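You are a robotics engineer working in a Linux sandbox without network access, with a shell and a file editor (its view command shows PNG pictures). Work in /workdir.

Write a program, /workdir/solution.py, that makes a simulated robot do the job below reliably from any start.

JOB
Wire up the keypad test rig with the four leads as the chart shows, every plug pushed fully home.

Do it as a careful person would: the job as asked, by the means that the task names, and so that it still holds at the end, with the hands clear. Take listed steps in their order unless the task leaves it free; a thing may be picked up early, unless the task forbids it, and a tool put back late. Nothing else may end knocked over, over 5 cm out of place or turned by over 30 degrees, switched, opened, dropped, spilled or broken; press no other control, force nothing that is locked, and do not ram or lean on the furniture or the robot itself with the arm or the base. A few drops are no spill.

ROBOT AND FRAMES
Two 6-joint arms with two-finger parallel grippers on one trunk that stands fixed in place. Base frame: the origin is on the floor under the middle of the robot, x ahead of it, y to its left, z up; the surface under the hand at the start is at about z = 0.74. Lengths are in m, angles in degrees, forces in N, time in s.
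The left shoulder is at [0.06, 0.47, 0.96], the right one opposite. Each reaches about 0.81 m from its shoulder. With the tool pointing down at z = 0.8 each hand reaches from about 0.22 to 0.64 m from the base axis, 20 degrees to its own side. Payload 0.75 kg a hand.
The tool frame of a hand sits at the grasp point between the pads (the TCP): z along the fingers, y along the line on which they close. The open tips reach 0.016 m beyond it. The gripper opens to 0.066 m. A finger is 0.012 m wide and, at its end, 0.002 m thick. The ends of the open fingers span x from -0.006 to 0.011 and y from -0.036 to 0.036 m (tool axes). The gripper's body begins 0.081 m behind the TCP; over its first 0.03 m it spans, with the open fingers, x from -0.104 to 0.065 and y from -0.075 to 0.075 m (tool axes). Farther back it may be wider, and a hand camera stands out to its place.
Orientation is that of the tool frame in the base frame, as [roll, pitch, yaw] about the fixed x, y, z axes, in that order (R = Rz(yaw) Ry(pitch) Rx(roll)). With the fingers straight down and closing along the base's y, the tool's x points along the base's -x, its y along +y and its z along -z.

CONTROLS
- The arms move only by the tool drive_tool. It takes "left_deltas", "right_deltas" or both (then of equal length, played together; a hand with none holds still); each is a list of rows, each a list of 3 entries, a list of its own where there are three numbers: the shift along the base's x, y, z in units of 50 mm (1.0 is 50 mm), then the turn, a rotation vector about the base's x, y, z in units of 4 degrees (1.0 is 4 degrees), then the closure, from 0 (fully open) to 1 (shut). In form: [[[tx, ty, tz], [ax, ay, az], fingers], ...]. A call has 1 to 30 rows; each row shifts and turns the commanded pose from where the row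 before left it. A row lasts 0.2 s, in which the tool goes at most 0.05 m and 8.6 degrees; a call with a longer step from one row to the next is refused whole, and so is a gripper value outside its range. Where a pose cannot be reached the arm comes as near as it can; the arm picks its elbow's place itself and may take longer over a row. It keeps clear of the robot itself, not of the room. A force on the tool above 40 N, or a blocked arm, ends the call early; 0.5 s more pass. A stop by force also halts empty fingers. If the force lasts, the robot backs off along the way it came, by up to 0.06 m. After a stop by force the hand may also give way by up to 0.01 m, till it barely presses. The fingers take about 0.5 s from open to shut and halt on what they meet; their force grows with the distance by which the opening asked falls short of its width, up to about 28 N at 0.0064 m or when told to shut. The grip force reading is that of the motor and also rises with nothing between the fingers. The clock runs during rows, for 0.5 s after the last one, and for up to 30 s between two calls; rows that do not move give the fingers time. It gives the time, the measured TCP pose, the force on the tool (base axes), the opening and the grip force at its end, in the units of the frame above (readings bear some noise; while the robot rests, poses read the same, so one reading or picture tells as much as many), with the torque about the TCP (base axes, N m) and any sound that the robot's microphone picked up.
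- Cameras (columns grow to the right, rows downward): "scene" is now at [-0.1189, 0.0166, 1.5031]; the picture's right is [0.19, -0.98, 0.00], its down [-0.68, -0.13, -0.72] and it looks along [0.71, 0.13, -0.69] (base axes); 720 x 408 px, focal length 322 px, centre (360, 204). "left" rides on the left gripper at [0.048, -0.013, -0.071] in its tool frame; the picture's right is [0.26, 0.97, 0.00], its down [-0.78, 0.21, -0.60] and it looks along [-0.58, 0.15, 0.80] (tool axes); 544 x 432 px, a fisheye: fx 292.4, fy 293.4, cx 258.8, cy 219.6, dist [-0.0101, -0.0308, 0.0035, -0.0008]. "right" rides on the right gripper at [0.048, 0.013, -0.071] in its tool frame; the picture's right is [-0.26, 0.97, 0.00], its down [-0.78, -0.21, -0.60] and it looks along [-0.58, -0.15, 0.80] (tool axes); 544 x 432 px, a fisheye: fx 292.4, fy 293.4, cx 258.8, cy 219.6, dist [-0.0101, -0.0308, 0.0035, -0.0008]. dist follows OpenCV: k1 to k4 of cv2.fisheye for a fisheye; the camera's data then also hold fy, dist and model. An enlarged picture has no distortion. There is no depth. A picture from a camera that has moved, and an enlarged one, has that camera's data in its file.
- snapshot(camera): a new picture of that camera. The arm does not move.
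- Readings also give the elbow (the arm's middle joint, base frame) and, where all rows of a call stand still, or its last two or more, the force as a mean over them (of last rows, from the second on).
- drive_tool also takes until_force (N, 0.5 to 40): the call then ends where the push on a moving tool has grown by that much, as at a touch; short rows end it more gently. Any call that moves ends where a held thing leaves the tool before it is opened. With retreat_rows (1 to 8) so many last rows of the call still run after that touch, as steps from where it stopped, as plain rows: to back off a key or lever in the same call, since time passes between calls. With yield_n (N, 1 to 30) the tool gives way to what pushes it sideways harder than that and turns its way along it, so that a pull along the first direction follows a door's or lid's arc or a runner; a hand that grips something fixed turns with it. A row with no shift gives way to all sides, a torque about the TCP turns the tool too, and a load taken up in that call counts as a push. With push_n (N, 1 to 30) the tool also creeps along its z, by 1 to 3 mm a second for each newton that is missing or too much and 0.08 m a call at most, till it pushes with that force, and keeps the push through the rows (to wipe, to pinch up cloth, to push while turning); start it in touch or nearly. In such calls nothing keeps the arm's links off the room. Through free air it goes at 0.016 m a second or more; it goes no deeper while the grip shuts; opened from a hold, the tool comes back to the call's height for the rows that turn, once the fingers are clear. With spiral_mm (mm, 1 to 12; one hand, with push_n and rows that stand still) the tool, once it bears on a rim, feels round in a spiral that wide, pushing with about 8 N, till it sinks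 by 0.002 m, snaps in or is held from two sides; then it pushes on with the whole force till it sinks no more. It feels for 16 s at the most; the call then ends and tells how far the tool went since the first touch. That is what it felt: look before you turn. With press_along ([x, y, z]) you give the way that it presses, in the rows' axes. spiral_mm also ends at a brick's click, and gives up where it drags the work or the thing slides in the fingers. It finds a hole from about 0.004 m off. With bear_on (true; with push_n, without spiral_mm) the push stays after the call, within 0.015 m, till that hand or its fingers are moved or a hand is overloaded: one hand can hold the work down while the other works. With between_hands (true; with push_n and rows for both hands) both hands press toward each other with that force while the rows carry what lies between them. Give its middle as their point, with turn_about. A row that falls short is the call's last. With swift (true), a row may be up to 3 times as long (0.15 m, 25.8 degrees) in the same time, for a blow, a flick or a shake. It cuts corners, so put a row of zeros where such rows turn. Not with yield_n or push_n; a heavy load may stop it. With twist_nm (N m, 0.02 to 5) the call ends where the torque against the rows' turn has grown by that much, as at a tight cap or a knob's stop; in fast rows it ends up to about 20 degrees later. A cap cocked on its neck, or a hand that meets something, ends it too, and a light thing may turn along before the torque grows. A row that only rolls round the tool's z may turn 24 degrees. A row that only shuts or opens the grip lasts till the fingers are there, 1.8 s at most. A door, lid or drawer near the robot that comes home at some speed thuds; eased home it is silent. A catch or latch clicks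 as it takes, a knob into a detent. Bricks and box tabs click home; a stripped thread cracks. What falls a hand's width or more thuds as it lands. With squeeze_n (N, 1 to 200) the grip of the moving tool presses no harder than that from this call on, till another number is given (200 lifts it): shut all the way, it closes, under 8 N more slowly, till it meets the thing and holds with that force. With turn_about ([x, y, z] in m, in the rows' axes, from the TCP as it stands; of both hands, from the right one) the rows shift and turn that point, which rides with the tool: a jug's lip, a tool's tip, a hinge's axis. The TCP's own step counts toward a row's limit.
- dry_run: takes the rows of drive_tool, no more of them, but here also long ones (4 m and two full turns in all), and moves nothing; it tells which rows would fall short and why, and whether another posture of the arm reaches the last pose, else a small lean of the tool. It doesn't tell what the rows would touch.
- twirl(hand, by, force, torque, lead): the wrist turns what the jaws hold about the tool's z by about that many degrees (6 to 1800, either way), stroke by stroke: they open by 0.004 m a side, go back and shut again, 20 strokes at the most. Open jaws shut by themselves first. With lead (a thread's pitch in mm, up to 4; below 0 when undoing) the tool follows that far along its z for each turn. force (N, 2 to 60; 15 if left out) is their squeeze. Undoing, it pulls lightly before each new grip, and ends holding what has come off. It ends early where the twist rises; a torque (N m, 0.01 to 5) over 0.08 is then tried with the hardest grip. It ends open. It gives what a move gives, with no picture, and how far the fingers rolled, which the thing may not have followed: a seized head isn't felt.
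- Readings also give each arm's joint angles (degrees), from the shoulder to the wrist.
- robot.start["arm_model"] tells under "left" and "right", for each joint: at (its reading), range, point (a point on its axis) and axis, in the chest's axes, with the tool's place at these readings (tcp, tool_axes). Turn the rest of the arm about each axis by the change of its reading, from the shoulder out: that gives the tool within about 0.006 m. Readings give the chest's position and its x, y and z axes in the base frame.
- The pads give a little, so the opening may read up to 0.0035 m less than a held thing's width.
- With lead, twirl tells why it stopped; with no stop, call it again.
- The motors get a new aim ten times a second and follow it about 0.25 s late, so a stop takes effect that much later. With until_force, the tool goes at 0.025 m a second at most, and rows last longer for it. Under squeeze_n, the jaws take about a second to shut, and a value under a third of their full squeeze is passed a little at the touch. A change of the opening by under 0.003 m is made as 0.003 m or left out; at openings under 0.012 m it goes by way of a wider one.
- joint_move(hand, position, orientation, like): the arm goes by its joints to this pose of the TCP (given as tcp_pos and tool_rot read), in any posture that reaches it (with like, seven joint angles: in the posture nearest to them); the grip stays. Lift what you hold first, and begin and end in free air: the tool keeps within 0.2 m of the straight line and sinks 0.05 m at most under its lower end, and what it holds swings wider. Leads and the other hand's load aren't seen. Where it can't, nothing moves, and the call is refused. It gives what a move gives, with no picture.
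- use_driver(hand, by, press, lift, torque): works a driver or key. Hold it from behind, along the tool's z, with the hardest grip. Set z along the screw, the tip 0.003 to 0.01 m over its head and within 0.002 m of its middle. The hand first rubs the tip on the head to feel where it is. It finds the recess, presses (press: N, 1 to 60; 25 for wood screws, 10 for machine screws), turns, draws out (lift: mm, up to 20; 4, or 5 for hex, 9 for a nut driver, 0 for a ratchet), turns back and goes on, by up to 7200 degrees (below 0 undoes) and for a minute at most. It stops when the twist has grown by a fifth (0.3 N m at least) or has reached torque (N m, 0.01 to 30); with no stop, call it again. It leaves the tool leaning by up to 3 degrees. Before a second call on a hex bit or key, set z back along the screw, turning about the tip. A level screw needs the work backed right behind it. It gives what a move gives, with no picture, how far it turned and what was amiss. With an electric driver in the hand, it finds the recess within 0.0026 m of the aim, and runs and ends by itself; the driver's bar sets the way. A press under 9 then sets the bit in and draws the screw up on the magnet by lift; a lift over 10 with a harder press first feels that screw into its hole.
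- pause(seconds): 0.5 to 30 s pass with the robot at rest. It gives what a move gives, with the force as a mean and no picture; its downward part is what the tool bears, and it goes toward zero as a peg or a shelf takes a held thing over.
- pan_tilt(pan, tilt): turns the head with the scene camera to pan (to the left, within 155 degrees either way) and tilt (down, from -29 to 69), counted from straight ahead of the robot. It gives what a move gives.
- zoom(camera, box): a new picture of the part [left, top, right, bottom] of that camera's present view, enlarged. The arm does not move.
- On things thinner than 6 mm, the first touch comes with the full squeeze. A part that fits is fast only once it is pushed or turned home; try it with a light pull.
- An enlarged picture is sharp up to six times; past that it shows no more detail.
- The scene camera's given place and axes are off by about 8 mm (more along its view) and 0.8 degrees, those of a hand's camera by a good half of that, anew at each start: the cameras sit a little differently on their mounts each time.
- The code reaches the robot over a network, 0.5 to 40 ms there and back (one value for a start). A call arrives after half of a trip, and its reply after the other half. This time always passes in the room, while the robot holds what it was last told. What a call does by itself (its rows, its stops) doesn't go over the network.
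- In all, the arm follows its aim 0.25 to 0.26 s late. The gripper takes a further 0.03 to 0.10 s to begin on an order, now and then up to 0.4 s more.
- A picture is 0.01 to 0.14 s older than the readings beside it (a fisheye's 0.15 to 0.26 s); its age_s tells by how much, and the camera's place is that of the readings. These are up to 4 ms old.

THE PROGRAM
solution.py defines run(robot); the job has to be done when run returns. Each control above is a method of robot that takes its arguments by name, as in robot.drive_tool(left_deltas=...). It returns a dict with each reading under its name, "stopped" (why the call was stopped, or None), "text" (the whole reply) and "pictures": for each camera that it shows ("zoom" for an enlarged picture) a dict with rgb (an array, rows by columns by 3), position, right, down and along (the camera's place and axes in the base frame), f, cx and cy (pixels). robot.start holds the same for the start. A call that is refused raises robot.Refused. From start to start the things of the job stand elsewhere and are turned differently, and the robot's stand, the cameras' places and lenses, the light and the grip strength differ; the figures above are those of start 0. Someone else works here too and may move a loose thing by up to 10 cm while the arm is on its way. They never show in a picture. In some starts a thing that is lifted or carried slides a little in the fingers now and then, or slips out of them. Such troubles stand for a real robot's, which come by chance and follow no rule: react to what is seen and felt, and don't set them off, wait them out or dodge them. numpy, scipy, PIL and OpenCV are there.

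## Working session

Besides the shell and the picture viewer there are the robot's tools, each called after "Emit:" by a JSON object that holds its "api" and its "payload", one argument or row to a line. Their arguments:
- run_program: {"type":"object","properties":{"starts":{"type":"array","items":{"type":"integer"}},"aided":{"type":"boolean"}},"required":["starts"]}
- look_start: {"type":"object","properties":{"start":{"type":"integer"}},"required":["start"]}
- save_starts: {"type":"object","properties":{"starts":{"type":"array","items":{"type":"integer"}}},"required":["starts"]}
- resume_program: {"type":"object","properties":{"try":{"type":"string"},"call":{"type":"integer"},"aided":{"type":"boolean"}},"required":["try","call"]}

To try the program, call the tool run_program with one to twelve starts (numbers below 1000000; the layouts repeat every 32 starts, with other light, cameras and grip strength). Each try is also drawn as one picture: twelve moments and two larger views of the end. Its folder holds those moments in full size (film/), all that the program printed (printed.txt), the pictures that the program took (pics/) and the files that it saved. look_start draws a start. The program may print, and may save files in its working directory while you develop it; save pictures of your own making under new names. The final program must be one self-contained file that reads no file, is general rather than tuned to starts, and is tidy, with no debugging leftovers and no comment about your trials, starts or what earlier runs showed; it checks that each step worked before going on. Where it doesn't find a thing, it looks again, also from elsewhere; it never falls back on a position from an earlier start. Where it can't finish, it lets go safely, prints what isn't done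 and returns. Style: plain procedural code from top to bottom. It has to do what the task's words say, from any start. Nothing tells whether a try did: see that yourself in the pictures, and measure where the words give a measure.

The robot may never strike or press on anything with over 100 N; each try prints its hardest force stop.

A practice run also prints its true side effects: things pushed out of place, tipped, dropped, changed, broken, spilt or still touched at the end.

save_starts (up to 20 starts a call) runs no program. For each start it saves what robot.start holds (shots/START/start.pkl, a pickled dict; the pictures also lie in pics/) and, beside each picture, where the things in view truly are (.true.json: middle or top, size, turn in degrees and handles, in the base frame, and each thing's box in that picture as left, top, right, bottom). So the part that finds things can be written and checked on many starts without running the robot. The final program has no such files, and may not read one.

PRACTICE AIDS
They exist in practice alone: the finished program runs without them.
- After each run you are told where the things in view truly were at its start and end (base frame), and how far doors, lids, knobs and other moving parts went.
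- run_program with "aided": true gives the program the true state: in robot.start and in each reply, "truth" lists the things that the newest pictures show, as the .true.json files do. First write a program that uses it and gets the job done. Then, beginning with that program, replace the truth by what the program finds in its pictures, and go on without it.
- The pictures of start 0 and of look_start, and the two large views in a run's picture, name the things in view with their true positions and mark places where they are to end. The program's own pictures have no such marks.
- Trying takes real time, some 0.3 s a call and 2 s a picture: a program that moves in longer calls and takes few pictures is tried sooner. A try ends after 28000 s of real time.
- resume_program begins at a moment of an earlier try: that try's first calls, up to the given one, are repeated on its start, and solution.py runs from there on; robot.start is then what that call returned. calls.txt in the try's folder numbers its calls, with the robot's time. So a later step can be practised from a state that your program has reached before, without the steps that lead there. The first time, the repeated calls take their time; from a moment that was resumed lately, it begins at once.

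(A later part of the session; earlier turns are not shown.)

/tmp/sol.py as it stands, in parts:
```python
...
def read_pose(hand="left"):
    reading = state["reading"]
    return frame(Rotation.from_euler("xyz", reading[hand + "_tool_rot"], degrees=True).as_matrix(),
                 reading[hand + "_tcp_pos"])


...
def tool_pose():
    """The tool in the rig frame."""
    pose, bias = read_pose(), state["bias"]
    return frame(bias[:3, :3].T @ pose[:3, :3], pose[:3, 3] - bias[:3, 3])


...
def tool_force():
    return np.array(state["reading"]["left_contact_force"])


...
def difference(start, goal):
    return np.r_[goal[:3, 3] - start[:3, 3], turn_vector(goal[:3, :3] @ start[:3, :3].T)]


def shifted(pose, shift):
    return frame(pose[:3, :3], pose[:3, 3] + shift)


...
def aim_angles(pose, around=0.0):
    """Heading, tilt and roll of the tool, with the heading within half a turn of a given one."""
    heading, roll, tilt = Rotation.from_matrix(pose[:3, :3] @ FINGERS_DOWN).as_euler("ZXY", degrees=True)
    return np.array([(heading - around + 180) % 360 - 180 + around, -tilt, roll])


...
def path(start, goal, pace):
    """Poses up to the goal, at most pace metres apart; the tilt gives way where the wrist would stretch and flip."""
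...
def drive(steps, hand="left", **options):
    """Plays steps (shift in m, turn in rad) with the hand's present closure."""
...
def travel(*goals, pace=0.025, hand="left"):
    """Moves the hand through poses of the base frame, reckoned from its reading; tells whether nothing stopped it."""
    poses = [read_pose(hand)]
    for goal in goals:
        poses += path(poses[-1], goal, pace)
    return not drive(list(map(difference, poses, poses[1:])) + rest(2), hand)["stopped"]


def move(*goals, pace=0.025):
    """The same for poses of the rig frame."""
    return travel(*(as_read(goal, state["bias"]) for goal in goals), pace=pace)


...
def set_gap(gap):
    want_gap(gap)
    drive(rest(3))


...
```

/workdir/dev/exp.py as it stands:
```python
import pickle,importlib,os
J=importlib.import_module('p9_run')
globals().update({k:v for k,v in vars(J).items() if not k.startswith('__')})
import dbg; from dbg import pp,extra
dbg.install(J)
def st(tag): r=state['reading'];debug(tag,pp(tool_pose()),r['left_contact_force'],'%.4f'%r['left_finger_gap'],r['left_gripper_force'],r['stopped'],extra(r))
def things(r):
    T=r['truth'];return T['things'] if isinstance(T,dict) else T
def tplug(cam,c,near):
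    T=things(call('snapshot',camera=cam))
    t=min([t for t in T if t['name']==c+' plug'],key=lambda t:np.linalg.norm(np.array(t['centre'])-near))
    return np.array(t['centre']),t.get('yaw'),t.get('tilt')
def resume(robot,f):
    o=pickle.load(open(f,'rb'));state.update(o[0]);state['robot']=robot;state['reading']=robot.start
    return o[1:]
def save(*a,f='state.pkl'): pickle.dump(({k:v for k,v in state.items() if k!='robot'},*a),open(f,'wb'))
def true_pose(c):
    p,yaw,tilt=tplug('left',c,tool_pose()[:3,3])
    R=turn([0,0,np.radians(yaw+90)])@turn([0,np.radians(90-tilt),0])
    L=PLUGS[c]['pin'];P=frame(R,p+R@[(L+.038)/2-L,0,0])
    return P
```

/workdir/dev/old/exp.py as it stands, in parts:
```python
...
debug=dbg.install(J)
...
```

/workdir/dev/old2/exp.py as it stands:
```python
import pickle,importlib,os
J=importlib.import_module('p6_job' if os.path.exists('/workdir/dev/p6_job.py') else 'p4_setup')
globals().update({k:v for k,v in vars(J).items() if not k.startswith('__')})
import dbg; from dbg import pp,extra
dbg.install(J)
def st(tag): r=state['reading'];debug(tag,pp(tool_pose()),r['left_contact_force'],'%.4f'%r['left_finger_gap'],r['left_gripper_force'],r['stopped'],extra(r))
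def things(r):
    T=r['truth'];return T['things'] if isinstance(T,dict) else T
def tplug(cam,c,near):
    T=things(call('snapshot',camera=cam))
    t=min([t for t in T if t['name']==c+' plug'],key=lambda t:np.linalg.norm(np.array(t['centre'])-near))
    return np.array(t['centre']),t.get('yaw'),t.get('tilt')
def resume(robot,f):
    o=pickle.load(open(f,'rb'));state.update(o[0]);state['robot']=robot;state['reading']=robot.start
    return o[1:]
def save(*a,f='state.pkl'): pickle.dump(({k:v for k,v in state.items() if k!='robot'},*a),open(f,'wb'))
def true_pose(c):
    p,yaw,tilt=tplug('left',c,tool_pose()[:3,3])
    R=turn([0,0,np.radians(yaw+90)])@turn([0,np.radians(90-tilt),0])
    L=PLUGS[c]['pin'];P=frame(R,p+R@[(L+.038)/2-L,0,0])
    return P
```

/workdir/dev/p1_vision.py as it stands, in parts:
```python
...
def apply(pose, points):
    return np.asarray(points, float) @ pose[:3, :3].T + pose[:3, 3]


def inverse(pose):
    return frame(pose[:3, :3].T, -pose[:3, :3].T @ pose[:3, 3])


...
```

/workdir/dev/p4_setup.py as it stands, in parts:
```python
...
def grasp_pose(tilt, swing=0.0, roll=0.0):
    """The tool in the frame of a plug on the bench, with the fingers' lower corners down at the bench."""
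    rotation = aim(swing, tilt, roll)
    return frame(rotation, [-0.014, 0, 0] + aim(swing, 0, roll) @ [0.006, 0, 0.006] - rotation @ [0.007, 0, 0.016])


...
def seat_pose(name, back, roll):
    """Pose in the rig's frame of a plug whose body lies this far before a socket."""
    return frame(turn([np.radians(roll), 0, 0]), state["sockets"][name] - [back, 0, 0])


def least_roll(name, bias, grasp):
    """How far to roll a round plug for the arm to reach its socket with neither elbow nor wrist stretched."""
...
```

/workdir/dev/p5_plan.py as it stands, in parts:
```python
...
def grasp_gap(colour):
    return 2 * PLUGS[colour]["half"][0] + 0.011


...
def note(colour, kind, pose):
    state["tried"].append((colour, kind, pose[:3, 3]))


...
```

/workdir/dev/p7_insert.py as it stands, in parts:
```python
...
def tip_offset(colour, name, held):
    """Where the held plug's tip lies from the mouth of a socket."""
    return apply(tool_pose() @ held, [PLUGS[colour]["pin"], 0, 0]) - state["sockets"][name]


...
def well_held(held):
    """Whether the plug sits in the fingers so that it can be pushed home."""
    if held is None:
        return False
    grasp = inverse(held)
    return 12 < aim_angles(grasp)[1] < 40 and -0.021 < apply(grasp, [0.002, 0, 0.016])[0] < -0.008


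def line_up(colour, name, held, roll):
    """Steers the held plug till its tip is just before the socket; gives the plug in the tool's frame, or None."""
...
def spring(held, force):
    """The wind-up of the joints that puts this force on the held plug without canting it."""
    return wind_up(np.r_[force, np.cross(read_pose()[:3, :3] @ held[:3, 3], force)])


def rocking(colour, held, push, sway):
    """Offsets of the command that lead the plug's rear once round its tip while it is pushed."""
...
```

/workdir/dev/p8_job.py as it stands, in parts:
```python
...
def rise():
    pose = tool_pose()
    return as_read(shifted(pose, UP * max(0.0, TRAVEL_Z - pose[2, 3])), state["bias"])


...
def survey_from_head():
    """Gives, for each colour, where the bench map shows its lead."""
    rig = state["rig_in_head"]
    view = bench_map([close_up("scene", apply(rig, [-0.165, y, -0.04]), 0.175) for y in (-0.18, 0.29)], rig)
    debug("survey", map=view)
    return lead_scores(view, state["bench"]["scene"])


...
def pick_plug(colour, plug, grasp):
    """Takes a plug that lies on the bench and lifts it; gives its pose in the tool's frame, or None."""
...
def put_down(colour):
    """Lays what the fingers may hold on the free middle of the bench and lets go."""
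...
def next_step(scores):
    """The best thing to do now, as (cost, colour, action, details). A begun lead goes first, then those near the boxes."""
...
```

```bash
cd /workdir/dev; cat > x1.py <<'E'
from exp import *
def push_x(colour, name, held, target, least_depth, most, sway, gain=0.6, grow=0.0, step=None, cap=1, level=0):
    tip, progress, push, snapped = tip_offset(colour, name, held), STRIDE, 0.0, False
    total=np.zeros(6); start=tool_pose()
    for _ in range(40):
        before = spring(held, push * AHEAD) - np.r_[progress * AHEAD, 0, 0, 0]
        error = target - tip[1:]
        band=0.0008+grow*0.001*max(push,0)
        centring = np.r_[0, gain * (error - np.clip(error, -band, band) * (push > 1 or tip[0] > 0.002)), 0, 0, 0]
        if push>3:
            centring=np.clip(total+centring,-cap,cap)-total
            total+=centring
            if level:
                w=-level*difference(start,tool_pose())[3:]
                arm=-read_pose()[:3, :3] @ apply(held, [PLUGS[colour]["pin"], 0, 0])
                centring=centring+np.r_[np.cross(w,arm),w]
        if push < 3:
            push += (STRIDE - progress) / spring(held, AHEAD)[0]
        else:
            push += step or (2.5 if sway else 1.2)
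        offsets = rocking(colour, held, push, sway) if sway and push > 5 else [spring(held, push * AHEAD)]
        reply = drive(np.diff([before, *(offsets + centring[None])], axis=0))
        progress, tip = (tip_offset(colour, name, held) - tip)[0], tip_offset(colour, name, held)
        snapped = "heard: snap" in reply["text"]
        debug("  push", tip * 1000, push, tool_force(), aim_angles(tool_pose()), total[1:3]*1000)
        if reply["stopped"]:
            return snapped, push, tip[0], 'B' if 'blocked' in reply['stopped'] else 'F'
        astray = np.linalg.norm(tip[1:]) > 0.006 or tip[0] > PLUGS[colour]["pin"] + 0.007
        if snapped or astray or push > (most if tip[0] > least_depth else 13):
            break
    pushes = np.r_[push, [push + 3 * snapped] * 3, np.linspace(push, 0, 6), 0]
    r=drive(np.diff([spring(held, newtons * AHEAD) for newtons in pushes], axis=0))
    return "heard: snap" in r["text"] or snapped, push, tip[0], 'f' if r['stopped'] else ''
def trials(robot,f,variants,rounds):
    colour,name,held=resume(robot,f);pin=PLUGS[colour]['pin']
    grasp=grasp_pose(state['tilt'][name]);roll=least_roll(name,state['local'][name],inverse(held));res={}
    for k in range(rounds):
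        for v,kw in variants.items():
            debug('* variant',v)
            kw=dict(kw);sway=kw.pop('sway',0)
            s,p,d,why=push_x(colour,name,held,np.array([0,.0003]),0.003,25,sway,**kw)
            res.setdefault(v,[]).append('%s%.0f/%.0f%s'%('+' if s else '-',p,d*1000,why))
            if not s and d>0.003:
                s,p,d,why=push_x(colour,name,held,np.array([0,.0003]),0.003,25,0.4,**kw)
                res[v][-1]+='>%s%.0f/%.0f%s'%('+' if s else '-',p,d*1000,why)
            if s:
                set_gap(grasp_gap(colour))
                for _ in range(3): move(seat_pose(name,0.0,roll)@grasp,pace=0.005)
                set_gap(0);held=inverse(grasp)
                for n in range(2,30,2):
                    if drive([spring(held,-n*AHEAD)-spring(held,-(n-2)*AHEAD)])['stopped'] or tip_offset(colour,name,held)[0]<0.002: break
                debug('* pulled',n)
            for _ in range(14):
                depth = tip_offset(colour, name, held)[0]
                if depth > -0.02: move(seat_pose(name, pin - depth + 0.006, roll) @ inverse(held), pace=0.003)
            held=line_up(colour,name,held,roll)
            if held is None: break
        if held is None: print('lost');break
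    for v in res: print(v,*res[v])
V=dict(base={},rock=dict(sway=.4),grow=dict(grow=.08),growrock=dict(grow=.08,sway=.4),cap=dict(cap=.004),level=dict(level=.5),rock1=dict(sway=1,grow=.08))
E
cat > /workdir/solution.py <<'E'
import sys; sys.path.insert(0,'/workdir/dev')
from x1 import *
def run(robot):
    trials(robot,'/workdir/runs/050_start44/c378.pkl',V,3)
E
```

```text
(no output)
```

Emit:
{"api": "resume_program", "payload": {
  "try": "050_start44",
  "call": 378
}}

```text
start 44: the program ran to its end; ended at 686 s after 151 calls; force stops 0; side effects: tr red lead a is still touched; picture: runs/053_start44/film.png
truly, at the start (base frame, m): red lead middle [0.415, -0.013, 0.743]; red plug middle [0.392, 0.167, 0.746], turned 13.0 degrees; red plug middle [0.415, -0.194, 0.746], turned 178.0 degrees; yellow lead middle [0.37, 0.017, 0.743]; yellow plug middle [0.389, 0.255, 0.746], turned -6.0 degrees; yellow plug middle [0.35, -0.221, 0.746], turned 175.0 degrees; green lead middle [0.443, 0.025, 0.743]; green plug middle [0.423, 0.263, 0.746], turned 6.0 degrees; green plug middle [0.463, -0.213, 0.746], turned -175.0 degrees; blue lead middle [0.332, 0.172, 0.742]; blue plug middle [0.376, 0.442, 0.746], turned -9.0 degrees; blue plug middle [0.287, -0.098, 0.746], turned 171.0 degrees; top frame middle [0.46, -0.442, 0.761], turned -90.0 degrees
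truly, at the end (base frame, m): red lead middle [0.412, -0.009, 0.768]; red plug middle [0.462, -0.104, 0.794], turned -88.0 degrees; red plug middle [0.407, -0.061, 0.747], turned -4.0 degrees; yellow lead middle [0.413, 0.17, 0.764]; yellow plug middle [0.512, 0.289, 0.785], turned -89.0 degrees; yellow plug middle [0.512, 0.143, 0.785], turned -90.0 degrees; green lead middle [0.397, 0.141, 0.759]; green plug middle [0.513, 0.237, 0.785], turned -90.0 degrees; blue lead middle [0.405, 0.213, 0.761]; blue plug middle [0.512, 0.091, 0.785], turned -89.0 degrees; top frame middle [0.46, -0.442, 0.761], turned -90.0 degrees; green membrane middle [0.46, -0.53, 0.757], turned -90.0 degrees; parts rest middle [0.46, -0.53, 0.748], turned -90.0 degrees; blue dome sheet middle [0.46, -0.618, 0.759], turned -90.0 degrees; wiring chart middle [0.809, 0.1, 0.99], turned -90.0 degrees
lost
base -23/4B>-24/3B
rock +13/9
grow -14/-3
growrock -13/-2
```

```bash
cd /workdir/runs/053_start44; grep -av "socket\|plug red" log.txt | cut -c1-150 | awk '$1>563' | head -110
```

```text
 572.6    at [-45.79  -0.41   2.35]
 573.9    at [-44.01  -2.45   6.13]
 573.9    held [ 2.12 -0.06 -1.55] mm [ 0.    0.66 -0.29] deg
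 573.9    miss [-44.4   -4.52   4.13] [ -54.39 -173.24    4.21] mm [-45.41   0.7   -1.73] deg TRUE None
 575.6    at [-29.38  -2.16  10.43]
 576.9    at [-25.26  -0.46   0.49]
 578.0    at [-19.98   0.91  -0.75]
 578.0    held [ 2.41 -0.08 -1.65] mm [ 0.   -0.29 -0.43] deg
 578.0    miss [-19.75  -0.61   0.56] [ -29.75 -169.76    0.39] mm [-45.1   -0.73   0.73] deg TRUE None
 579.2    at [-15.85  -0.41  -0.24]
 580.3    at [-12.64  -0.81  -0.29]
 581.4    at [-8.65 -0.51 -0.44]
 581.4    held [ 2.03 -0.15 -1.49] mm [ 0.    0.15 -0.52] deg
 581.4    miss [-8.91  0.05 -0.35] [ -18.91 -169.04   -0.48] mm [-45.09  -0.48   0.36] deg TRUE None
 581.4  * variant rock
 582.3    push [-6.51  0.95  0.15] 0.00 [-12.2  12.1   4.8] [  0.61  26.31 -45.1 ] [0. 0.]
 583.0    push [-3.71 -0.25 -0.45] 0.03 [-12.4  12.    4.5] [  0.61  26.31 -45.1 ] [0. 0.]
 583.7    push [-0.29 -0.25  0.1 ] -0.06 [-12.6  12.4   4.9] [  0.52  26.44 -45.07] [0. 0.]
 584.4    push [ 0.18 -0.68  0.12] -0.34 [-17.2  16.    6.6] [  0.58  26.27 -45.  ] [0. 0.]
 585.1    push [ 0.21 -0.94  0.06] 0.28 [-17.4  18.9   7.5] [  0.68  25.92 -44.87] [0. 0.]
 585.8    push [ 0.05 -1.17  0.06] 1.04 [-13.2  13.7   5.9] [  0.27  25.93 -44.85] [0. 0.]
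 586.5    push [ 1.   -0.8   0.45] 1.85 [-11.    9.4   4.7] [  0.19  26.19 -44.79] [0. 0.]
 587.2    push [ 1.5  -0.9   0.45] 2.33 [-17.5  14.8   5.1] [  0.19  26.19 -44.79] [0. 0.]
 588.0    push [ 2.31 -1.07  0.39] 2.94 [-10.4   9.7   5.4] [  0.23  26.23 -44.89] [0. 0.]
 588.7    push [ 2.5  -1.21  0.27] 3.46 [-16.2  14.1   5.5] [  0.26  26.14 -45.01] [0. 0.]
 591.0    push [ 4.52 -1.2   0.01] 5.96 [-6.5  1.2  2.2] [  0.31  26.66 -45.21] [0.25 0.  ]
 593.3    push [ 5.51 -1.95 -0.  ] 8.46 [-23.7  17.2   4.1] [  0.14  26.71 -44.99] [0.49 0.  ]
 595.6    push [ 7.11 -1.9  -0.04] 10.96 [-5.2 -4.4  1.3] [ -0.18  26.94 -45.44] [1.18 0.  ]
 597.9    push [ 9.13 -2.02  0.29] 13.46 [-14.8   2.8   0.5] [ -0.82  27.53 -45.38] [1.84 0.  ]
 614.7  * pulled 22
 617.0    at [-60.15  -2.49 -20.84]
 619.0    at [-38.56   3.31  -7.39]
 619.0    held [-1.39 -0.12  2.04] mm [ 0.06 -9.13 -0.73] deg
 619.0    miss [-40.14   5.39  -4.75] [ -50.02 -164.66   -5.93] mm [-44.87  -6.55   5.95] deg TRUE None
 620.6    at [-26.42  -4.41  22.01]
 622.3    at [-27.53  -0.32   0.12]
 623.4    at [-19.1    0.11   0.9 ]
 623.4    held [-1.35 -0.22  2.06] mm [ 0.09 -9.63 -0.9 ] deg
 623.4    miss [-19.06   0.08   1.07] [ -29.06 -168.92    0.85] mm [-45.01  -0.96  -0.13] deg TRUE None
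 624.6    at [-16.62  -0.64  -1.32]
 625.7    at [-12.12  -0.56   0.21]
 626.8    at [-9.02 -0.36  0.51]
 626.8    held [-1.38 -0.31  2.14] mm [ 0.1  -9.93 -0.98] deg
 626.8    miss [-9.03 -0.33  0.67] [ -19.03 -169.34    0.47] mm [-44.97  -0.92  -0.07] deg TRUE None
 626.8  * variant grow
 627.7    push [-7.54 -0.31 -0.8 ] 0.00 [-14.2  13.9   3.6] [  0.52  16.23 -44.83] [0. 0.]
 628.4    push [-4.33  0.41  0.13] 0.29 [-13.9  14.4   4.4] [  0.58  16.26 -44.93] [0. 0.]
 629.1    push [-3.26 -0.96  0.8 ] 0.08 [-14.7  14.2   4.1] [  0.41  16.23 -44.82] [0. 0.]
 629.8    push [-3.19 -1.21 -0.04] 0.49 [-14.4  12.9   4.8] [  0.41  16.1  -44.84] [0. 0.]
 630.5    push [-3.19 -0.76 -0.49] 1.17 [-10.1   9.    2.5] [  0.48  16.04 -44.64] [0. 0.]
 631.2    push [-3.17 -0.9  -0.3 ] 1.88 [-5.7  3.8  3.5] [  0.2   16.32 -44.6 ] [0. 0.]
 631.9    push [-3.17 -1.03 -0.38] 2.58 [-7.1  5.5  4.1] [  0.16  16.35 -44.7 ] [0. 0.]
 632.6    push [-3.16 -1.15 -0.4 ] 3.29 [-11.1   9.4   3.8] [  0.3   16.32 -44.61] [0. 0.]
 633.4    push [-3.16 -1.44 -0.22] 4.49 [-14.2   9.5   3.6] [  0.45  16.21 -44.73] [0.06 0.  ]
 634.1    push [-3.16 -1.66 -0.2 ] 5.69 [-7.8  2.2  3.1] [  0.41  16.23 -44.82] [0.22 0.  ]
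 634.8    push [-3.18 -2.34 -0.57] 6.89 [-2.9 -3.2  1.9] [  0.06  16.84 -44.94] [0.46 0.  ]
 635.5    push [-3.2  -2.51 -0.65] 8.09 [-5.6 -1.5  1.9] [ -0.2   16.96 -44.81] [1.06 0.  ]
 636.2    push [-3.08 -2.68 -0.73] 9.29 [-9.2  0.1 -0.6] [ -0.14  16.98 -44.92] [1.7 0. ]
 636.9    push [-3.06 -3.15 -1.06] 10.49 [-1.8 -8.2 -1. ] [ -0.45  17.35 -45.16] [2.38 0.  ]
 637.6    push [-3.17 -3.31 -1.14] 11.69 [-5.5 -4.3 -0.8] [ -0.71  17.46 -45.03] [3.29 0.  ]
 638.4    push [-3.24 -3.43 -1.43] 12.89 [  2.3 -14.3  -2.7] [ -0.83  17.69 -45.3 ] [4.23 0.  ]
 639.1    push [-3.28 -3.44 -1.67] 14.09 [  6.6 -18.9  -4.8] [ -1.24  18.34 -45.51] [5.19 0.  ]
 650.2    at [-45.28  -0.7    1.75]
 651.5    at [-44.28  -2.13   4.59]
 651.5    held [-1.19 -0.01  2.03] mm [ 0.01 -9.73 -0.48] deg
 651.5    miss [-44.12  -1.99   4.2 ] [ -54.12 -170.97    4.19] mm [-45.19   0.24  -0.21] deg TRUE None
 653.1    at [-29.75  -2.7   11.61]
 654.6    at [-23.79  -0.05  -0.55]
 655.7    at [-20.21  -0.7    0.86]
 655.7    held [-1.39 -0.13  2.07] mm [ 0.03 -9.51 -0.58] deg
 655.7    miss [-20.39  -0.78   0.98] [ -30.39 -169.73    0.88] mm [-44.85  -0.32  -0.37] deg TRUE None
 656.9    at [-16.79   0.39  -0.79]
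 658.0    at [-12.89  -0.35  -0.05]
 659.1    at [-8.69 -0.18  0.18]
 659.1    held [-1.45 -0.23  2.17] mm [ 0.06 -9.91 -0.75] deg
 659.1    miss [-8.74 -0.14  0.39] [ -18.73 -169.13    0.22] mm [-44.86  -0.72  -0.2 ] deg TRUE None
 659.1  * variant growrock
 659.9    push [-5.75 -0.12 -0.07] 0.00 [-12.9  14.7   5. ] [  0.25  16.21 -44.71] [0. 0.]
 660.6    push [-3.65 -0.22 -0.57] -0.14 [-14.3  14.    4.4] [  0.25  16.21 -44.71] [0. 0.]
 661.4    push [-3.31 -1.52 -0.77] -0.02 [-16.5  15.8   5.8] [  0.11  16.03 -44.52] [0. 0.]
 662.1    push [-3.33 -1.14 -0.99] 0.58 [-14.3  11.6   3.6] [  0.05  16.01 -44.42] [0. 0.]
 662.8    push [-3.4  -1.11 -1.22] 1.29 [ 3.5 -5.9  0.8] [  0.02  16.17 -44.5 ] [0. 0.]
 663.5    push [-3.27 -1.63 -1.41] 2.02 [ 4.5 -6.5 -0.3] [ -0.2   16.47 -44.56] [0. 0.]
 664.2    push [-3.27 -1.93 -1.51] 2.68 [-2.9 -0.2  0.1] [ -0.2   16.47 -44.56] [0. 0.]
 664.9    push [-3.27 -1.51 -1.74] 3.39 [ 0.6 -3.7 -0.1] [ -0.16  16.44 -44.46] [0. 0.]
 667.2    push [-2.99  0.45 -5.66] 5.89 [-1.2 -4.2 -2.5] [  0.39  16.4  -44.4 ] [0.26 0.58]
 669.6    push [-2.95  1.17 -4.53] 8.39 [-10.1   2.4  -2. ] [  0.81  16.31 -44.13] [0.26 3.39]
 671.9    push [-2.46  0.51 -3.12] 10.89 [-9.3 -0.2 -3.1] [  0.28  16.62 -44.17] [0.26 5.41]
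 674.2    push [-2.15 -0.62 -1.74] 13.39 [-22.   10.6  -1.1] [  0.54  16.5  -44.3 ] [0.26 6.46]
 684.9    at [-46.73  -0.37   1.84]
 686.2    at [-42.08  -4.2   11.92]
 686.2    held [-2.23 -0.02  3.36] mm [ -0.04 -14.12  -0.29] deg
 686.2    miss [-42.68  -2.54  13.15] [ -52.65 -172.05   12.51] mm [-45.65  -3.4    2.78] deg TRUE None
```

```bash
cd /workdir/runs; grep -a "pushed.*False" 04[0-7]*/log.txt 050*/log.txt | cut -c1-140; echo; grep -a "pushed.*True" 04[0-7]*/log.txt 050*/log.txt | wc -l; grep -a -A1 "STOP" 04[3-7]*/log.txt 050*/log.txt | grep -a " push " | cut -c1-130
```

```text
043_start15/log.txt: 788.3  * pushed 5 V False [10.52 -2.94 -2.06] 10.61
043_start3/log.txt: 273.2  * pushed LAMP False [12.02  0.9  -7.  ] 15.73
043_start3/log.txt: 276.5  * pushed LAMP False [11.25  0.22 -7.05] 0.00
043_start3/log.txt: 317.8  * pushed LAMP False [13.    1.23 -7.16] 13.16
043_start3/log.txt: 321.1  * pushed LAMP False [12.33  0.5  -7.02] 0.00
043_start3/log.txt: 416.6  * pushed LAMP False [11.22  1.15 -6.23] 13.28
043_start3/log.txt: 419.9  * pushed LAMP False [10.94  0.45 -6.5 ] 0.00
043_start3/log.txt: 457.2  * pushed LAMP False [11.7   0.96 -6.88] 8.59
043_start3/log.txt: 460.4  * pushed LAMP False [11.32  0.49 -6.84] 0.00
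043_start3/log.txt: 596.1  * pushed LAMP False [10.9   1.04 -6.28] 13.71
043_start3/log.txt: 599.4  * pushed LAMP False [10.39  0.32 -6.08] 0.00
043_start3/log.txt: 638.8  * pushed LAMP False [12.55  0.96 -6.34] 11.28
043_start3/log.txt: 642.1  * pushed LAMP False [12.07  0.32 -6.4 ] 0.00
043_start3/log.txt:1091.7  * pushed LAMP False [11.97  0.7  -6.75] 10.73
043_start3/log.txt:1095.0  * pushed LAMP False [11.62  0.17 -6.92] 0.00
043_start3/log.txt:1131.9  * pushed LAMP False [11.74  1.03 -6.37] 8.69
043_start3/log.txt:1135.2  * pushed LAMP False [11.25  0.68 -6.24] 0.00
043_start3/log.txt:1227.4  * pushed LAMP False [11.43  1.48 -6.07] 13.53
043_start3/log.txt:1235.7  * pushed LAMP False [11.46  0.69 -6.21] 6.27
043_start3/log.txt:1272.6  * pushed LAMP False [11.66  0.9  -6.34] 8.68
043_start3/log.txt:1276.1  * pushed LAMP False [11.21  0.56 -6.24] 0.00
043_start3/log.txt:1376.8  * pushed 5 V False [ 9.24 -1.15 -6.88] 8.31
043_start3/log.txt:1380.1  * pushed 5 V False [ 8.8  -1.59 -6.81] 0.00
043_start3/log.txt:1896.1  * pushed 5 V False [ 6.16 -0.58 -7.21] 8.72
043_start3/log.txt:1899.4  * pushed 5 V False [ 5.85 -1.01 -7.99] 0.00
043_start3/log.txt:1984.4  * pushed 5 V False [ 7.91 -0.44 -6.53] 10.92
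043_start3/log.txt:1987.7  * pushed 5 V False [ 7.57 -1.24 -6.5 ] 0.00
043_start3/log.txt:2025.0  * pushed 5 V False [ 9.49 -0.58 -7.1 ] 10.71
043_start3/log.txt:2028.3  * pushed 5 V False [ 8.87 -1.32 -7.22] 0.00
043_start3/log.txt:2237.6  * pushed 5 V False [ 6.49 -0.03 -7.32] 13.16
043_start3/log.txt:2240.9  * pushed 5 V False [ 5.03 -0.79 -7.55] 0.00
043_start4/log.txt: 202.0  * pushed LAMP False [ 8.78 -1.61 -6.99] 13.01
043_start4/log.txt: 205.3  * pushed LAMP False [ 8.44 -1.36 -6.89] 0.00
043_start4/log.txt: 242.3  * pushed LAMP False [ 8.15 -1.51 -5.94] 10.51
043_start4/log.txt: 250.2  * pushed LAMP False [ 7.91 -1.19 -6.49] 5.62
043_start6/log.txt: 109.0  * pushed 5 V False [ 6.92 -3.68 -5.14] 13.52
043_start6/log.txt: 112.2  * pushed 5 V False [ 5.29 -3.99 -5.49] 0.00
043_start6/log.txt: 204.8  * pushed 5 V False [ 8.53 -3.01 -5.24] 3.54
043_start6/log.txt: 294.7  * pushed 5 V False [ 6.77 -4.32 -5.65] 13.71
043_start6/log.txt: 297.9  * pushed 5 V False [ 4.81 -4.42 -6.4 ] 0.00
043_start6/log.txt: 395.5  * pushed 5 V False [ 6.75 -4.88 -5.02] 15.95
043_start6/log.txt: 398.7  * pushed 5 V False [ 5.44 -5.6  -5.41] 0.00
043_start6/log.txt: 501.6  * pushed 5 V False [ 7.65 -4.38 -4.84] 0.00
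043_start6/log.txt: 540.5  * pushed 5 V False [ 5.62 -4.36 -4.46] 11.06
043_start6/log.txt: 544.0  * pushed 5 V False [ 3.74 -2.07 -6.27] 0.00
043_start6/log.txt:1423.2  * pushed 5 V False [ 6.65 -4.36 -4.47] 15.69
043_start6/log.txt:1426.4  * pushed 5 V False [ 5.22 -4.88 -4.66] 0.00
043_start6/log.txt:1522.2  * pushed 5 V False [ 8.67 -4.72 -5.  ] 18.24
043_start6/log.txt:1525.5  * pushed 5 V False [ 6.58 -5.22 -5.48] 0.00
043_start7/log.txt: 266.2  * pushed LAMP False [11.4   0.5  -6.22] 13.49
043_start7/log.txt: 269.4  * pushed LAMP False [11.05  0.41 -6.03] 0.00
043_start7/log.txt: 305.1  * pushed LAMP False [10.38  0.1  -6.15] 8.06
043_start7/log.txt: 309.0  * pushed LAMP False [ 9.94  0.1  -6.05] 1.01
043_start7/log.txt: 568.1  * pushed LAMP False [ 9.34  0.49 -6.63] 13.80
043_start7/log.txt: 571.3  * pushed LAMP False [ 8.94  0.4  -6.33] 0.00
043_start7/log.txt: 611.5  * pushed LAMP False [11.47  0.15 -7.09] 13.17
043_start7/log.txt: 614.9  * pushed LAMP False [11.07  0.03 -6.8 ] 0.00
043_start7/log.txt: 803.9  * pushed 5 V False [ 8.91 -1.89 -5.98] 18.27
043_start7/log.txt: 807.1  * pushed 5 V False [ 8.83 -2.44 -6.02] 0.00
043_start7/log.txt: 845.9  * pushed 5 V False [10.03 -3.01 -6.88] 10.89
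043_start7/log.txt: 849.1  * pushed 5 V False [ 9.83 -3.11 -6.73] 0.00
043_start7/log.txt: 979.6  * pushed 5 V False [ 9.19 -2.23 -6.03] 10.94
043_start7/log.txt: 982.8  * pushed 5 V False [ 9.01 -2.37 -5.96] 0.00
043_start7/log.txt:1023.1  * pushed 5 V False [ 9.65 -3.01 -6.73] 11.22
043_start7/log.txt:1026.3  * pushed 5 V False [ 9.34 -3.11 -6.6 ] 0.00
043_start7/log.txt:1158.8  * pushed 5 V False [ 8.25 -2.36 -5.7 ] 13.46
043_start7/log.txt:1162.0  * pushed 5 V False [ 8.05 -2.69 -5.63] 0.00
043_start7/log.txt:1200.7  * pushed 5 V False [10.01 -2.53 -5.64] 11.23
043_start7/log.txt:1203.9  * pushed 5 V False [ 9.98 -2.92 -5.67] 0.00
043_start7/log.txt:1380.0  * pushed 5 V False [ 8.16 -2.23 -5.98] 11.20
043_start7/log.txt:1383.2  * pushed 5 V False [ 7.91 -2.57 -5.89] 0.00
043_start7/log.txt:1421.1  * pushed 5 V False [ 8.44 -2.55 -6.13] 11.19
043_start7/log.txt:1424.3  * pushed 5 V False [ 8.26 -2.8  -5.92] 0.00
043_start7/log.txt:1462.6  * pushed 5 V False [ 8.81 -2.64 -5.97] 11.04
043_start7/log.txt:1465.8  * pushed 5 V False [ 5.48 -2.43 -5.93] 0.00
044_start8/log.txt:  82.5  * pushed 5 V False [ 1.84 -2.15  0.81] 9.59 0
044_start8/log.txt: 113.4  * pushed 5 V False [ 2.31 -1.97  1.46] 9.22 0
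047_start32/log.txt: 116.3  * pushed C False [20.54 -1.73  2.16] 24.43 1
047_start32/log.txt: 430.5  * pushed TRIG False [22.51 -2.59  3.51] 17.25 1
047_start32/log.txt: 594.8  * pushed TRIG False [23.23 -2.69  1.79] 16.70 1
047_start32/log.txt: 722.8  * pushed A False [-7.95 -2.07 -1.34] 13.65 1
047_start32/log.txt: 753.8  * pushed A False [-6.55 -1.65 -0.74] 13.25 1
047_start32/log.txt: 972.5  * pushed C False [29.41 -0.18  8.26] 26.90 1
047_start32/log.txt:1158.2  * pushed A False [-7.26 -1.21 -2.46] 13.69 1
047_start32/log.txt:1189.4  * pushed A False [-6.36 -2.31 -1.84] 13.07 1
047_start32/log.txt:1289.5  * pushed TRIG False [27.46  0.07  6.53] 19.86 1
047_start32/log.txt:1382.6  * pushed START False [ 7.98 -8.48  1.22] 6.43 1
047_start32/log.txt:1387.4  * pushed START False [ 7.65 -0.59 -6.22] 2.28 1
047_start32/log.txt:1422.2  * pushed START False [ 8.13 -7.67  1.19] 6.16 1
047_start32/log.txt:1430.0  * pushed START False [ 8.49 -1.49  8.52] 5.98 1
047_start32/log.txt:1464.8  * pushed START False [ 8.1  -8.64  0.83] 6.13 1
047_start32/log.txt:1472.7  * pushed START False [ 8.23 -3.12  9.65] 5.90 1
047_start32/log.txt:1518.7  * pushed START False [27.44  3.81  2.83] 18.01 1
047_start32/log.txt:1637.8  * pushed C False [22.85 -2.66  2.9 ] 23.75 1
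047_start32/log.txt:1846.6  * pushed ROWS False [19.81  0.03  2.54] 26.64 1
047_start32/log.txt:2212.9  * pushed A False [-8.11 -3.32 -1.15] 13.70 1
047_start32/log.txt:2242.8  * pushed A False [-6.33 -2.1  -0.29] 13.41 1
047_start32/log.txt:2335.6  * pushed C False [31.84 -0.44  7.67] 26.50 1
047_start32/log.txt:2597.6  * pushed A False [-6.72 -1.27 -1.59] 13.52 1
047_start32/log.txt:2628.6  * pushed A False [-2.91 -2.23 -0.25] 13.32 1
047_start33/log.txt: 614.0  * pushed COLS False [13.08 -0.71 -1.28] 11.35 1
047_start33/log.txt: 651.2  * pushed COLS False [13.84 -0.39 -1.76] 11.38 1
047_start35/log.txt: 810.7  * pushed LAMP False [ 9.19  0.72 -0.26] 10.07 0
047_start35/log.txt: 846.2  * pushed LAMP False [10.31  0.42 -0.02] 11.15 0
047_start35/log.txt: 883.0  * pushed 5 V False [10.85  0.88 -0.12] 10.98 0
047_start35/log.txt: 920.7  * pushed COLS False [14.79  1.24 -1.01] 11.22 1
047_start35/log.txt: 956.5  * pushed C False [13.89  1.36 -1.46] 10.97 1
050_start40/log.txt: 110.5  * pushed 5 V False [ 2.99 -1.97  0.45] 15.04 0
050_start40/log.txt: 147.1  * pushed 5 V False [ 2.99 -2.8   0.79] 15.32 0
050_start40/log.txt: 705.7  * pushed 5 V False [10.42 -1.74 -0.29] 10.64 0

240
043_start3/log.txt-1748.5    push [12.5  -0.9  -4.18] 21.05 [ 4.8 -8.2  0.1] [-0.16 20.73 -8.31] ['stops so far: 1, the hardest at
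043_start3/log.txt-1768.4    push [12.5  -0.82 -4.56] 21.40 [  6.  -10.2   3.2] [ 0.75 21.86 -7.28] ['stops so far: 2, the hardest
043_start6/log.txt- 153.4    push [7.95 0.31 0.05] 20.71 [ 13.8 -13.9   0.7] [  0.94  10.98 -40.63] ['stops so far: 1, the hardest
043_start6/log.txt- 165.9    push [8.91 4.4  3.84] 18.53 [ 10.5 -10.5   1.8] [  3.15   8.42 -40.34] ['left hand out of reach, appr
043_start6/log.txt- 200.3    push [ 8.6  -2.49 -4.66] 10.53 [ 12.9 -14.5   0.3] [ -0.35  16.21 -39.19] ['stops so far: 3, the hard
043_start6/log.txt- 500.9    push [ 7.78 -4.46 -4.87] 18.59 [ 8.5 -8.4 -0.8] [ -1.56  25.86 -44.75] ['stops so far: 4, the hardest
044_start1/log.txt- 100.4    push [9.67 0.55 2.6 ] 23.94 [-8.3 10.3  1.2] [ -3.77  29.05 -41.13] ['heard: snap']
047_start32/log.txt- 229.4    push [ 7.54 -1.1  -1.7 ] 18.94 [  9.7 -11.8  -0.5] [ -1.01  27.47 -39.57] ['stops so far: 1, the har
047_start33/log.txt- 233.2    push [8.39 1.27 2.03] 23.84 [-6.9  6.8  3.1] [ -2.96  27.83 -41.16] ['stops so far: 1']
047_start33/log.txt- 578.5    push [ 9.99 -0.19 -0.74] 10.26 [ 0.  -1.2  1.8] [ -0.3   25.92 -39.92] ['stops so far: 2, the hardes
047_start38/log.txt- 104.8    push [ 6.33 -1.81 -1.54] 12.67 [ 5.  -6.7  1.7] [ -0.24  25.47 -45.08] ['stops so far: 1, the hardes
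050_start32/log.txt- 380.4    push [ 7.68 -1.33 -1.93] 16.67 [ 10.2 -12.1  -1.4] [ -0.25  25.26 -39.59] ['stops so far: 1, the har
050_start40/log.txt- 189.1    push [ 7.01 -0.75  2.73] 24.06 [-6.7  5.7  1.5] [  2.47  25.68 -41.37] ['stops so far: 1']
050_start42/log.txt- 519.8    push [ 7.86 -0.76  0.17] 10.76 [ 10.3 -10.8  -0.1] [ -0.41  25.85 -39.78] ['stops so far: 1, the har
050_start44/log.txt- 542.1    push [3.86 0.31 1.18] 22.72 [-5.5  6.7  2.9] [ -3.66  28.02 -46.03] ['stops so far: 1']
050_start44/log.txt- 564.0    push [ 5.01 -2.41  0.92] 23.65 [-8.6  9.9  3.6] [ -6.47  30.64 -46.7 ] ['stops so far: 2']
050_start44/log.txt- 601.9    push [ 5.03 -0.9   0.96] 22.88 [-7.4  7.7  3.2] [ -2.13  28.89 -46.45] ['stops so far: 3']
050_start44/log.txt- 623.0    push [ 4.62 -2.07  1.53] 23.05 [-11.3  11.6   2.7] [ -5.24  31.44 -46.9 ] ['stops so far: 4']
050_start44/log.txt- 660.7    push [4.1  0.11 2.35] 23.82 [-5.   6.   4.4] [ -2.48  30.45 -46.27] ['stops so far: 5']
```

```bash
cd /workdir/dev; python - <<'E'
s=open('x1.py').read()
a=s.index('def trials')
s=s[:a]+'''def fresh(colour,name):
    for _ in range(8):
        travel(rise(), PARKED["left"], pace=0.04)
        cost,c,action,details=next_step(survey_from_head())
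        if action is None: return None,0
        note(colour, action.__name__, details[0])
        if action.__name__!='connect': action(colour,*details);continue
        held=pick_plug(colour,*details[:2])
        if well_held(held):
            state["bias"]=state["local"][name]
            roll = least_roll(name, state["bias"], inverse(held))
            move(shifted(seat_pose(name, 0.08, roll) @ inverse(held), UP * (CARRY_HEIGHT - SOCKET_HEIGHT + 0.012)), pace=0.02)
            held=line_up(colour,name,held,roll)
            if held is not None:
                state['tried']=[];return held,roll
        put_down(colour)
    return None,0
def trials(robot,f,variants,rounds):
    colour,name,held=resume(robot,f);pin=PLUGS[colour]['pin']
    state['wiring']={c:[name]*(c==colour) for c in PLUGS}
    roll=least_roll(name,state['local'][name],inverse(held));res={}
    for k in range(rounds):
        for v,kw in variants.items():
            debug('* variant',v)
            kw=dict(kw);sway=kw.pop('sway',0)
            s,p,d,why=push_x(colour,name,held,np.array([0,.0003]),0.002,25,sway,**kw)
            res.setdefault(v,[]).append('%s%.0f/%.0f%s'%('+' if s else '-',p,d*1000,why))
            if not s and d>0.002:
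                s,p,d,why=push_x(colour,name,held,np.array([0,.0003]),0.002,25,0.4,**kw)
                res[v][-1]+='>%s%.0f/%.0f%s'%('+' if s else '-',p,d*1000,why)
            debug('* result',v,res[v][-1])
            if s:
                for n in range(2,34,2):
                    if drive([spring(held,-n*AHEAD)-spring(held,-(n-2)*AHEAD)])['stopped'] or tip_offset(colour,name,held)[0]<0.002: break
                debug('* pulled',n)
            for _ in range(14):
                depth = tip_offset(colour, name, held)[0]
                if depth > -0.02: move(seat_pose(name, pin - depth + 0.006, roll) @ inverse(held), pace=0.003)
            move(shifted(tool_pose(), -0.04 * AHEAD), pace=0.01)
            put_down(colour)
            held,roll=fresh(colour,name)
            if held is None: break
        if held is None: print('lost');break
    for v in res: print(v,*res[v])
V=dict(base={},rock=dict(sway=.4),grow=dict(grow=.08),growrock=dict(grow=.08,sway=.4),level=dict(level=.5),rock2=dict(sway=.25,grow=.04))
'''
open('x1.py','w').write(s)
E
cat > /workdir/solution.py <<'E'
import sys; sys.path.insert(0,'/workdir/dev')
from x1 import *
def run(robot):
    trials(robot,'/workdir/runs/050_start44/c378.pkl',V,4)
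E
```

```text
(no output)
```

Emit:
{"api": "resume_program", "payload": {
  "try": "050_start44",
  "call": 378
}}

```text
start 44: the program ran to its end; ended at 2750 s after 1768 calls; force stops 3, the hardest at 40 N; side effects: tr red lead a is still touched; picture: runs/054_start44/film.png
truly, at the start (base frame, m): red lead middle [0.415, -0.013, 0.743]; red plug middle [0.392, 0.167, 0.746], turned 13.0 degrees; red plug middle [0.415, -0.194, 0.746], turned 178.0 degrees; yellow lead middle [0.37, 0.017, 0.743]; yellow plug middle [0.389, 0.255, 0.746], turned -6.0 degrees; yellow plug middle [0.35, -0.221, 0.746], turned 175.0 degrees; green lead middle [0.443, 0.025, 0.743]; green plug middle [0.423, 0.263, 0.746], turned 6.0 degrees; green plug middle [0.463, -0.213, 0.746], turned -175.0 degrees; blue lead middle [0.332, 0.172, 0.742]; blue plug middle [0.376, 0.442, 0.746], turned -9.0 degrees; blue plug middle [0.287, -0.098, 0.746], turned 171.0 degrees; top frame middle [0.46, -0.442, 0.761], turned -90.0 degrees
truly, at the end (base frame, m): red lead middle [0.412, 0.004, 0.775]; red plug middle [0.494, -0.103, 0.785], turned 92.0 degrees; red plug middle [0.476, 0.043, 0.748], turned 96.0 degrees; yellow lead middle [0.408, 0.177, 0.763]; yellow plug middle [0.512, 0.288, 0.785], turned -89.0 degrees; yellow plug middle [0.512, 0.142, 0.785], turned -89.0 degrees; green lead middle [0.398, 0.149, 0.759]; green plug middle [0.513, 0.237, 0.785], turned -90.0 degrees; blue lead middle [0.398, 0.223, 0.76]; blue plug middle [0.512, 0.091, 0.785], turned -89.0 degrees; top frame middle [0.46, -0.442, 0.761], turned -90.0 degrees; green membrane middle [0.46, -0.53, 0.757], turned -90.0 degrees; parts rest middle [0.46, -0.53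, 0.748], turned -90.0 degrees; wiring chart middle [0.809, 0.1, 0.99], turned -90.0 degrees; blue dome sheet middle [0.46, -0.618, 0.759], turned -90.0 degrees
base -24/4B>-24/4B -23/4B>+16/9 +21/8f +21/9f
rock -23/4B>-24/3B -23/5B>-23/6B +18/12 +19/9
grow +18/9 -14/5F>-23/5B +23/10f +22/9
growrock +16/10 -6/-3 +16/10 +18/10
level -24/5B>+16/9 -23/6B>+6/7 -24/5B>+11/10 +20/9f
rock2 +13/7 -23/5B>+21/8 +16/10 +16/9
```

```bash
cd /workdir/runs; grep -a "lined\|pushed" 050_start40/log.txt 050_start32/log.txt 050_start47/log.txt| grep -a -B1 "5 V\|LAMP" | cut -c1-120; cat > /workdir/solution.py <<'E'
import sys; sys.path.insert(0,'/workdir/dev')
from x1 import *
V=dict(base={},a=dict(sway=.3,grow=.08),lev=dict(sway=.3,grow=.08,level=.5),g12=dict(sway=.3,grow=.13),lev5=dict(sway=.5,grow=.08,level=.5),slow=dict(sway=.3,grow=.08,step=1.6))
def run(robot):
    trials(robot,'/workdir/runs/050_start40/c%03d.pkl'%CALL,V,5)
E
c=$(grep -a -m1 lined 050_start40/log.txt | awk '{print $NF}'); echo "CALL=$c" >> /workdir/solution.py; echo $c; awk '/variant growrock/{n++} n==2' 054_start44/log.txt | head -22 | cut -c1-130
```

```text
050_start40/log.txt:  97.3    lined call 76
050_start40/log.txt: 110.5  * pushed 5 V False [ 2.99 -1.97  0.45] 15.04 0
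050_start40/log.txt: 133.2    lined call 112
050_start40/log.txt: 147.1  * pushed 5 V False [ 2.99 -2.8   0.79] 15.32 0
050_start40/log.txt: 169.5    lined call 149
050_start40/log.txt: 197.4  * pushed 5 V True [ 7.24 -2.73  2.43] 8.63 0.40
050_start40/log.txt: 242.9    lined call 216
050_start40/log.txt: 256.1  * pushed LAMP True [ 9.88 -1.23 -0.18] 15.22 0
--
050_start40/log.txt: 669.9  * pushed START True [15.64 -1.15 -2.55] 10.60 1
050_start40/log.txt: 705.7  * pushed 5 V False [10.42 -1.74 -0.29] 10.64 0
--
050_start32/log.txt: 363.6    lined call 264
050_start32/log.txt: 393.7  * pushed 5 V True [11.97  1.71  1.49] 13.16 0.40
050_start32/log.txt: 443.0    lined call 329
050_start32/log.txt: 462.1  * pushed LAMP True [10.58  1.09  0.71] 22.63 0
--
050_start47/log.txt: 155.2    lined call 116
050_start47/log.txt: 174.5  * pushed 5 V True [ 9.63 -0.2   1.83] 22.61 0
050_start47/log.txt: 221.4    lined call 176
050_start47/log.txt: 235.4  * pushed LAMP True [10.13 -1.96  0.55] 15.39 0
76
1420.8  * variant growrock
1421.6    push [-7.37  0.12  0.23] 0.00 [-13.5  13.    4.4] [  0.33  17.21 -44.82] [0. 0.]
1422.3    push [-5.78  0.01 -0.31] 0.14 [-13.3  13.2   3.8] [  0.42  17.07 -44.84] [0. 0.]
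1423.0    push [-3.1  -0.45 -0.59] 0.40 [-14.9  14.3   4.8] [  0.17  17.19 -44.71] [0. 0.]
1423.8    push [-3.26 -1.59 -0.83] 0.35 [-15.9  15.6   3.8] [ -0.05  17.06 -44.71] [0. 0.]
1424.5    push [-3.16 -1.34 -0.89] 1.10 [-8.1  8.2  2.2] [  0.47  16.69 -44.48] [0. 0.]
1425.2    push [-3.5  -1.71 -1.73] 1.78 [ 5.5 -8.1 -1.2] [  0.36  17.05 -44.74] [0. 0.]
1425.9    push [-3.41 -1.63 -2.16] 2.58 [-4.6  2.4 -0.5] [  0.3   17.02 -44.64] [0. 0.]
1426.6    push [-3.4  -1.48 -2.26] 3.26 [-0.7 -3.1 -1.4] [  0.4   17.02 -44.64] [0. 0.]
1428.9    push [-2.96  1.33 -6.24] 5.76 [-4.9 -0.6 -3. ] [  1.26  16.61 -44.33] [0.25 0.9 ]
1431.4  * result growrock -6/-3
1445.2    touch 7.80 [-141.12   -5.24  -11.24] [-1.8  0.9  2.6]
1447.1    touch 8.60 [-140.52   -5.64  -19.84] [-4.9  5.4 11.6]
1449.0    touch 0.00 [-140.52   -5.64  -19.84] [-3.7  3.9  9.7]
1456.0 #079 survey call 1090
1456.0    options red [(array([-118.13,  -27.13]), -20)] 0 [(0.0, 'connect')]
1462.0 #080 plug red 1.00 1.00
1462.0    off [ 2.38  2.28 -1.01] mm [-1.01 -0.43 -0.61] deg
1463.4 #081 plug red 1.00 1.00
1463.4    off [-0.68 -0.81  0.42] mm [-1.19  0.58  0.13] deg
1464.6 #082 plug red 1.00 1.00
1464.6    off [-0.66 -0.83 -0.41] mm [-0.16  0.08 -0.18] deg
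```

Emit:
{"api": "resume_program", "payload": {
  "try": "050_start40",
  "call": 76
}}

```text
start 40: the program ran to its end; ended at 3299 s after 2300 calls; force stops 7, the hardest at 40 N; side effects: tr red lead a is still touched; picture: runs/055_start40/film.png
truly, at the start (base frame, m): red lead middle [0.461, 0.152, 0.743]; red plug middle [0.49, 0.332, 0.746], turned -9.0 degrees; red plug middle [0.431, -0.027, 0.746], turned 171.0 degrees; yellow lead middle [0.398, 0.157, 0.743]; yellow plug middle [0.417, 0.394, 0.746], turned -4.0 degrees; yellow plug middle [0.356, -0.077, 0.747], turned 162.0 degrees; green lead middle [0.34, 0.229, 0.746]; green plug middle [0.309, 0.462, 0.746], turned -161.0 degrees; green plug middle [0.335, -0.009, 0.746], turned 1.0 degrees; blue lead middle [0.367, 0.069, 0.742]; blue plug middle [0.31, 0.336, 0.746], turned 12.0 degrees; blue plug middle [0.419, -0.2, 0.746], turned -168.0 degrees; top frame middle [0.46, -0.392, 0.761], turned -90.0 degrees
truly, at the end (base frame, m): red lead middle [0.32, -0.047, 0.756]; red plug middle [0.493, -0.055, 0.784], turned -89.0 degrees; red plug middle [0.2, -0.048, 0.653], turned 76.0 degrees; yellow lead middle [0.412, 0.204, 0.746]; yellow plug middle [0.428, 0.401, 0.746], turned 24.0 degrees; yellow plug middle [0.234, 0.118, 0.746], turned 91.0 degrees; green lead middle [0.382, 0.332, 0.743]; green plug middle [0.284, 0.531, 0.746], turned 53.0 degrees; green plug middle [0.339, 0.116, 0.746], turned 143.0 degrees; blue lead middle [0.341, -0.037, 0.745]; blue plug middle [0.35, 0.222, 0.748], turned -147.0 degrees; blue plug middle [0.413, -0.278, 0.748], turned -2.0 degrees; top frame middle [0.46, -0.392, 0.761], turned -90.0 degrees; green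 membrane middle [0.46, -0.48, 0.757], turned -90.0 degrees; parts rest middle [0.46, -0.48, 0.748], turned -90.0 degrees; blue dome sheet middle [0.46, -0.568, 0.759], turned -90.0 degrees
base +16/7 +19/8 +18/7 +15/7 -23/4B>-23/2B
a +11/9 +11/10 -26/6B>+24/9 -26/6B>-26/6B -26/6F>-26/6B
lev -26/3B>+21/10 +13/9 -26/6B>+21/10 -26/6B>+24/11 -26/6B>+21/12
g12 -26/6F>+21/10 -18/5F>-26/5B -21/5F>-26/6B -23/5F>+21/10 -26/5F>-26/5B
lev5 +11/9 -26/5B>+24/10 -26/7F>+16/9 -26/8B>+21/12 -23/5B>+21/11
slow +13/9 -24/5B>-26/7B -24/5B>+19/9 -25/5B>+23/9 -24/6B>+23/9
```

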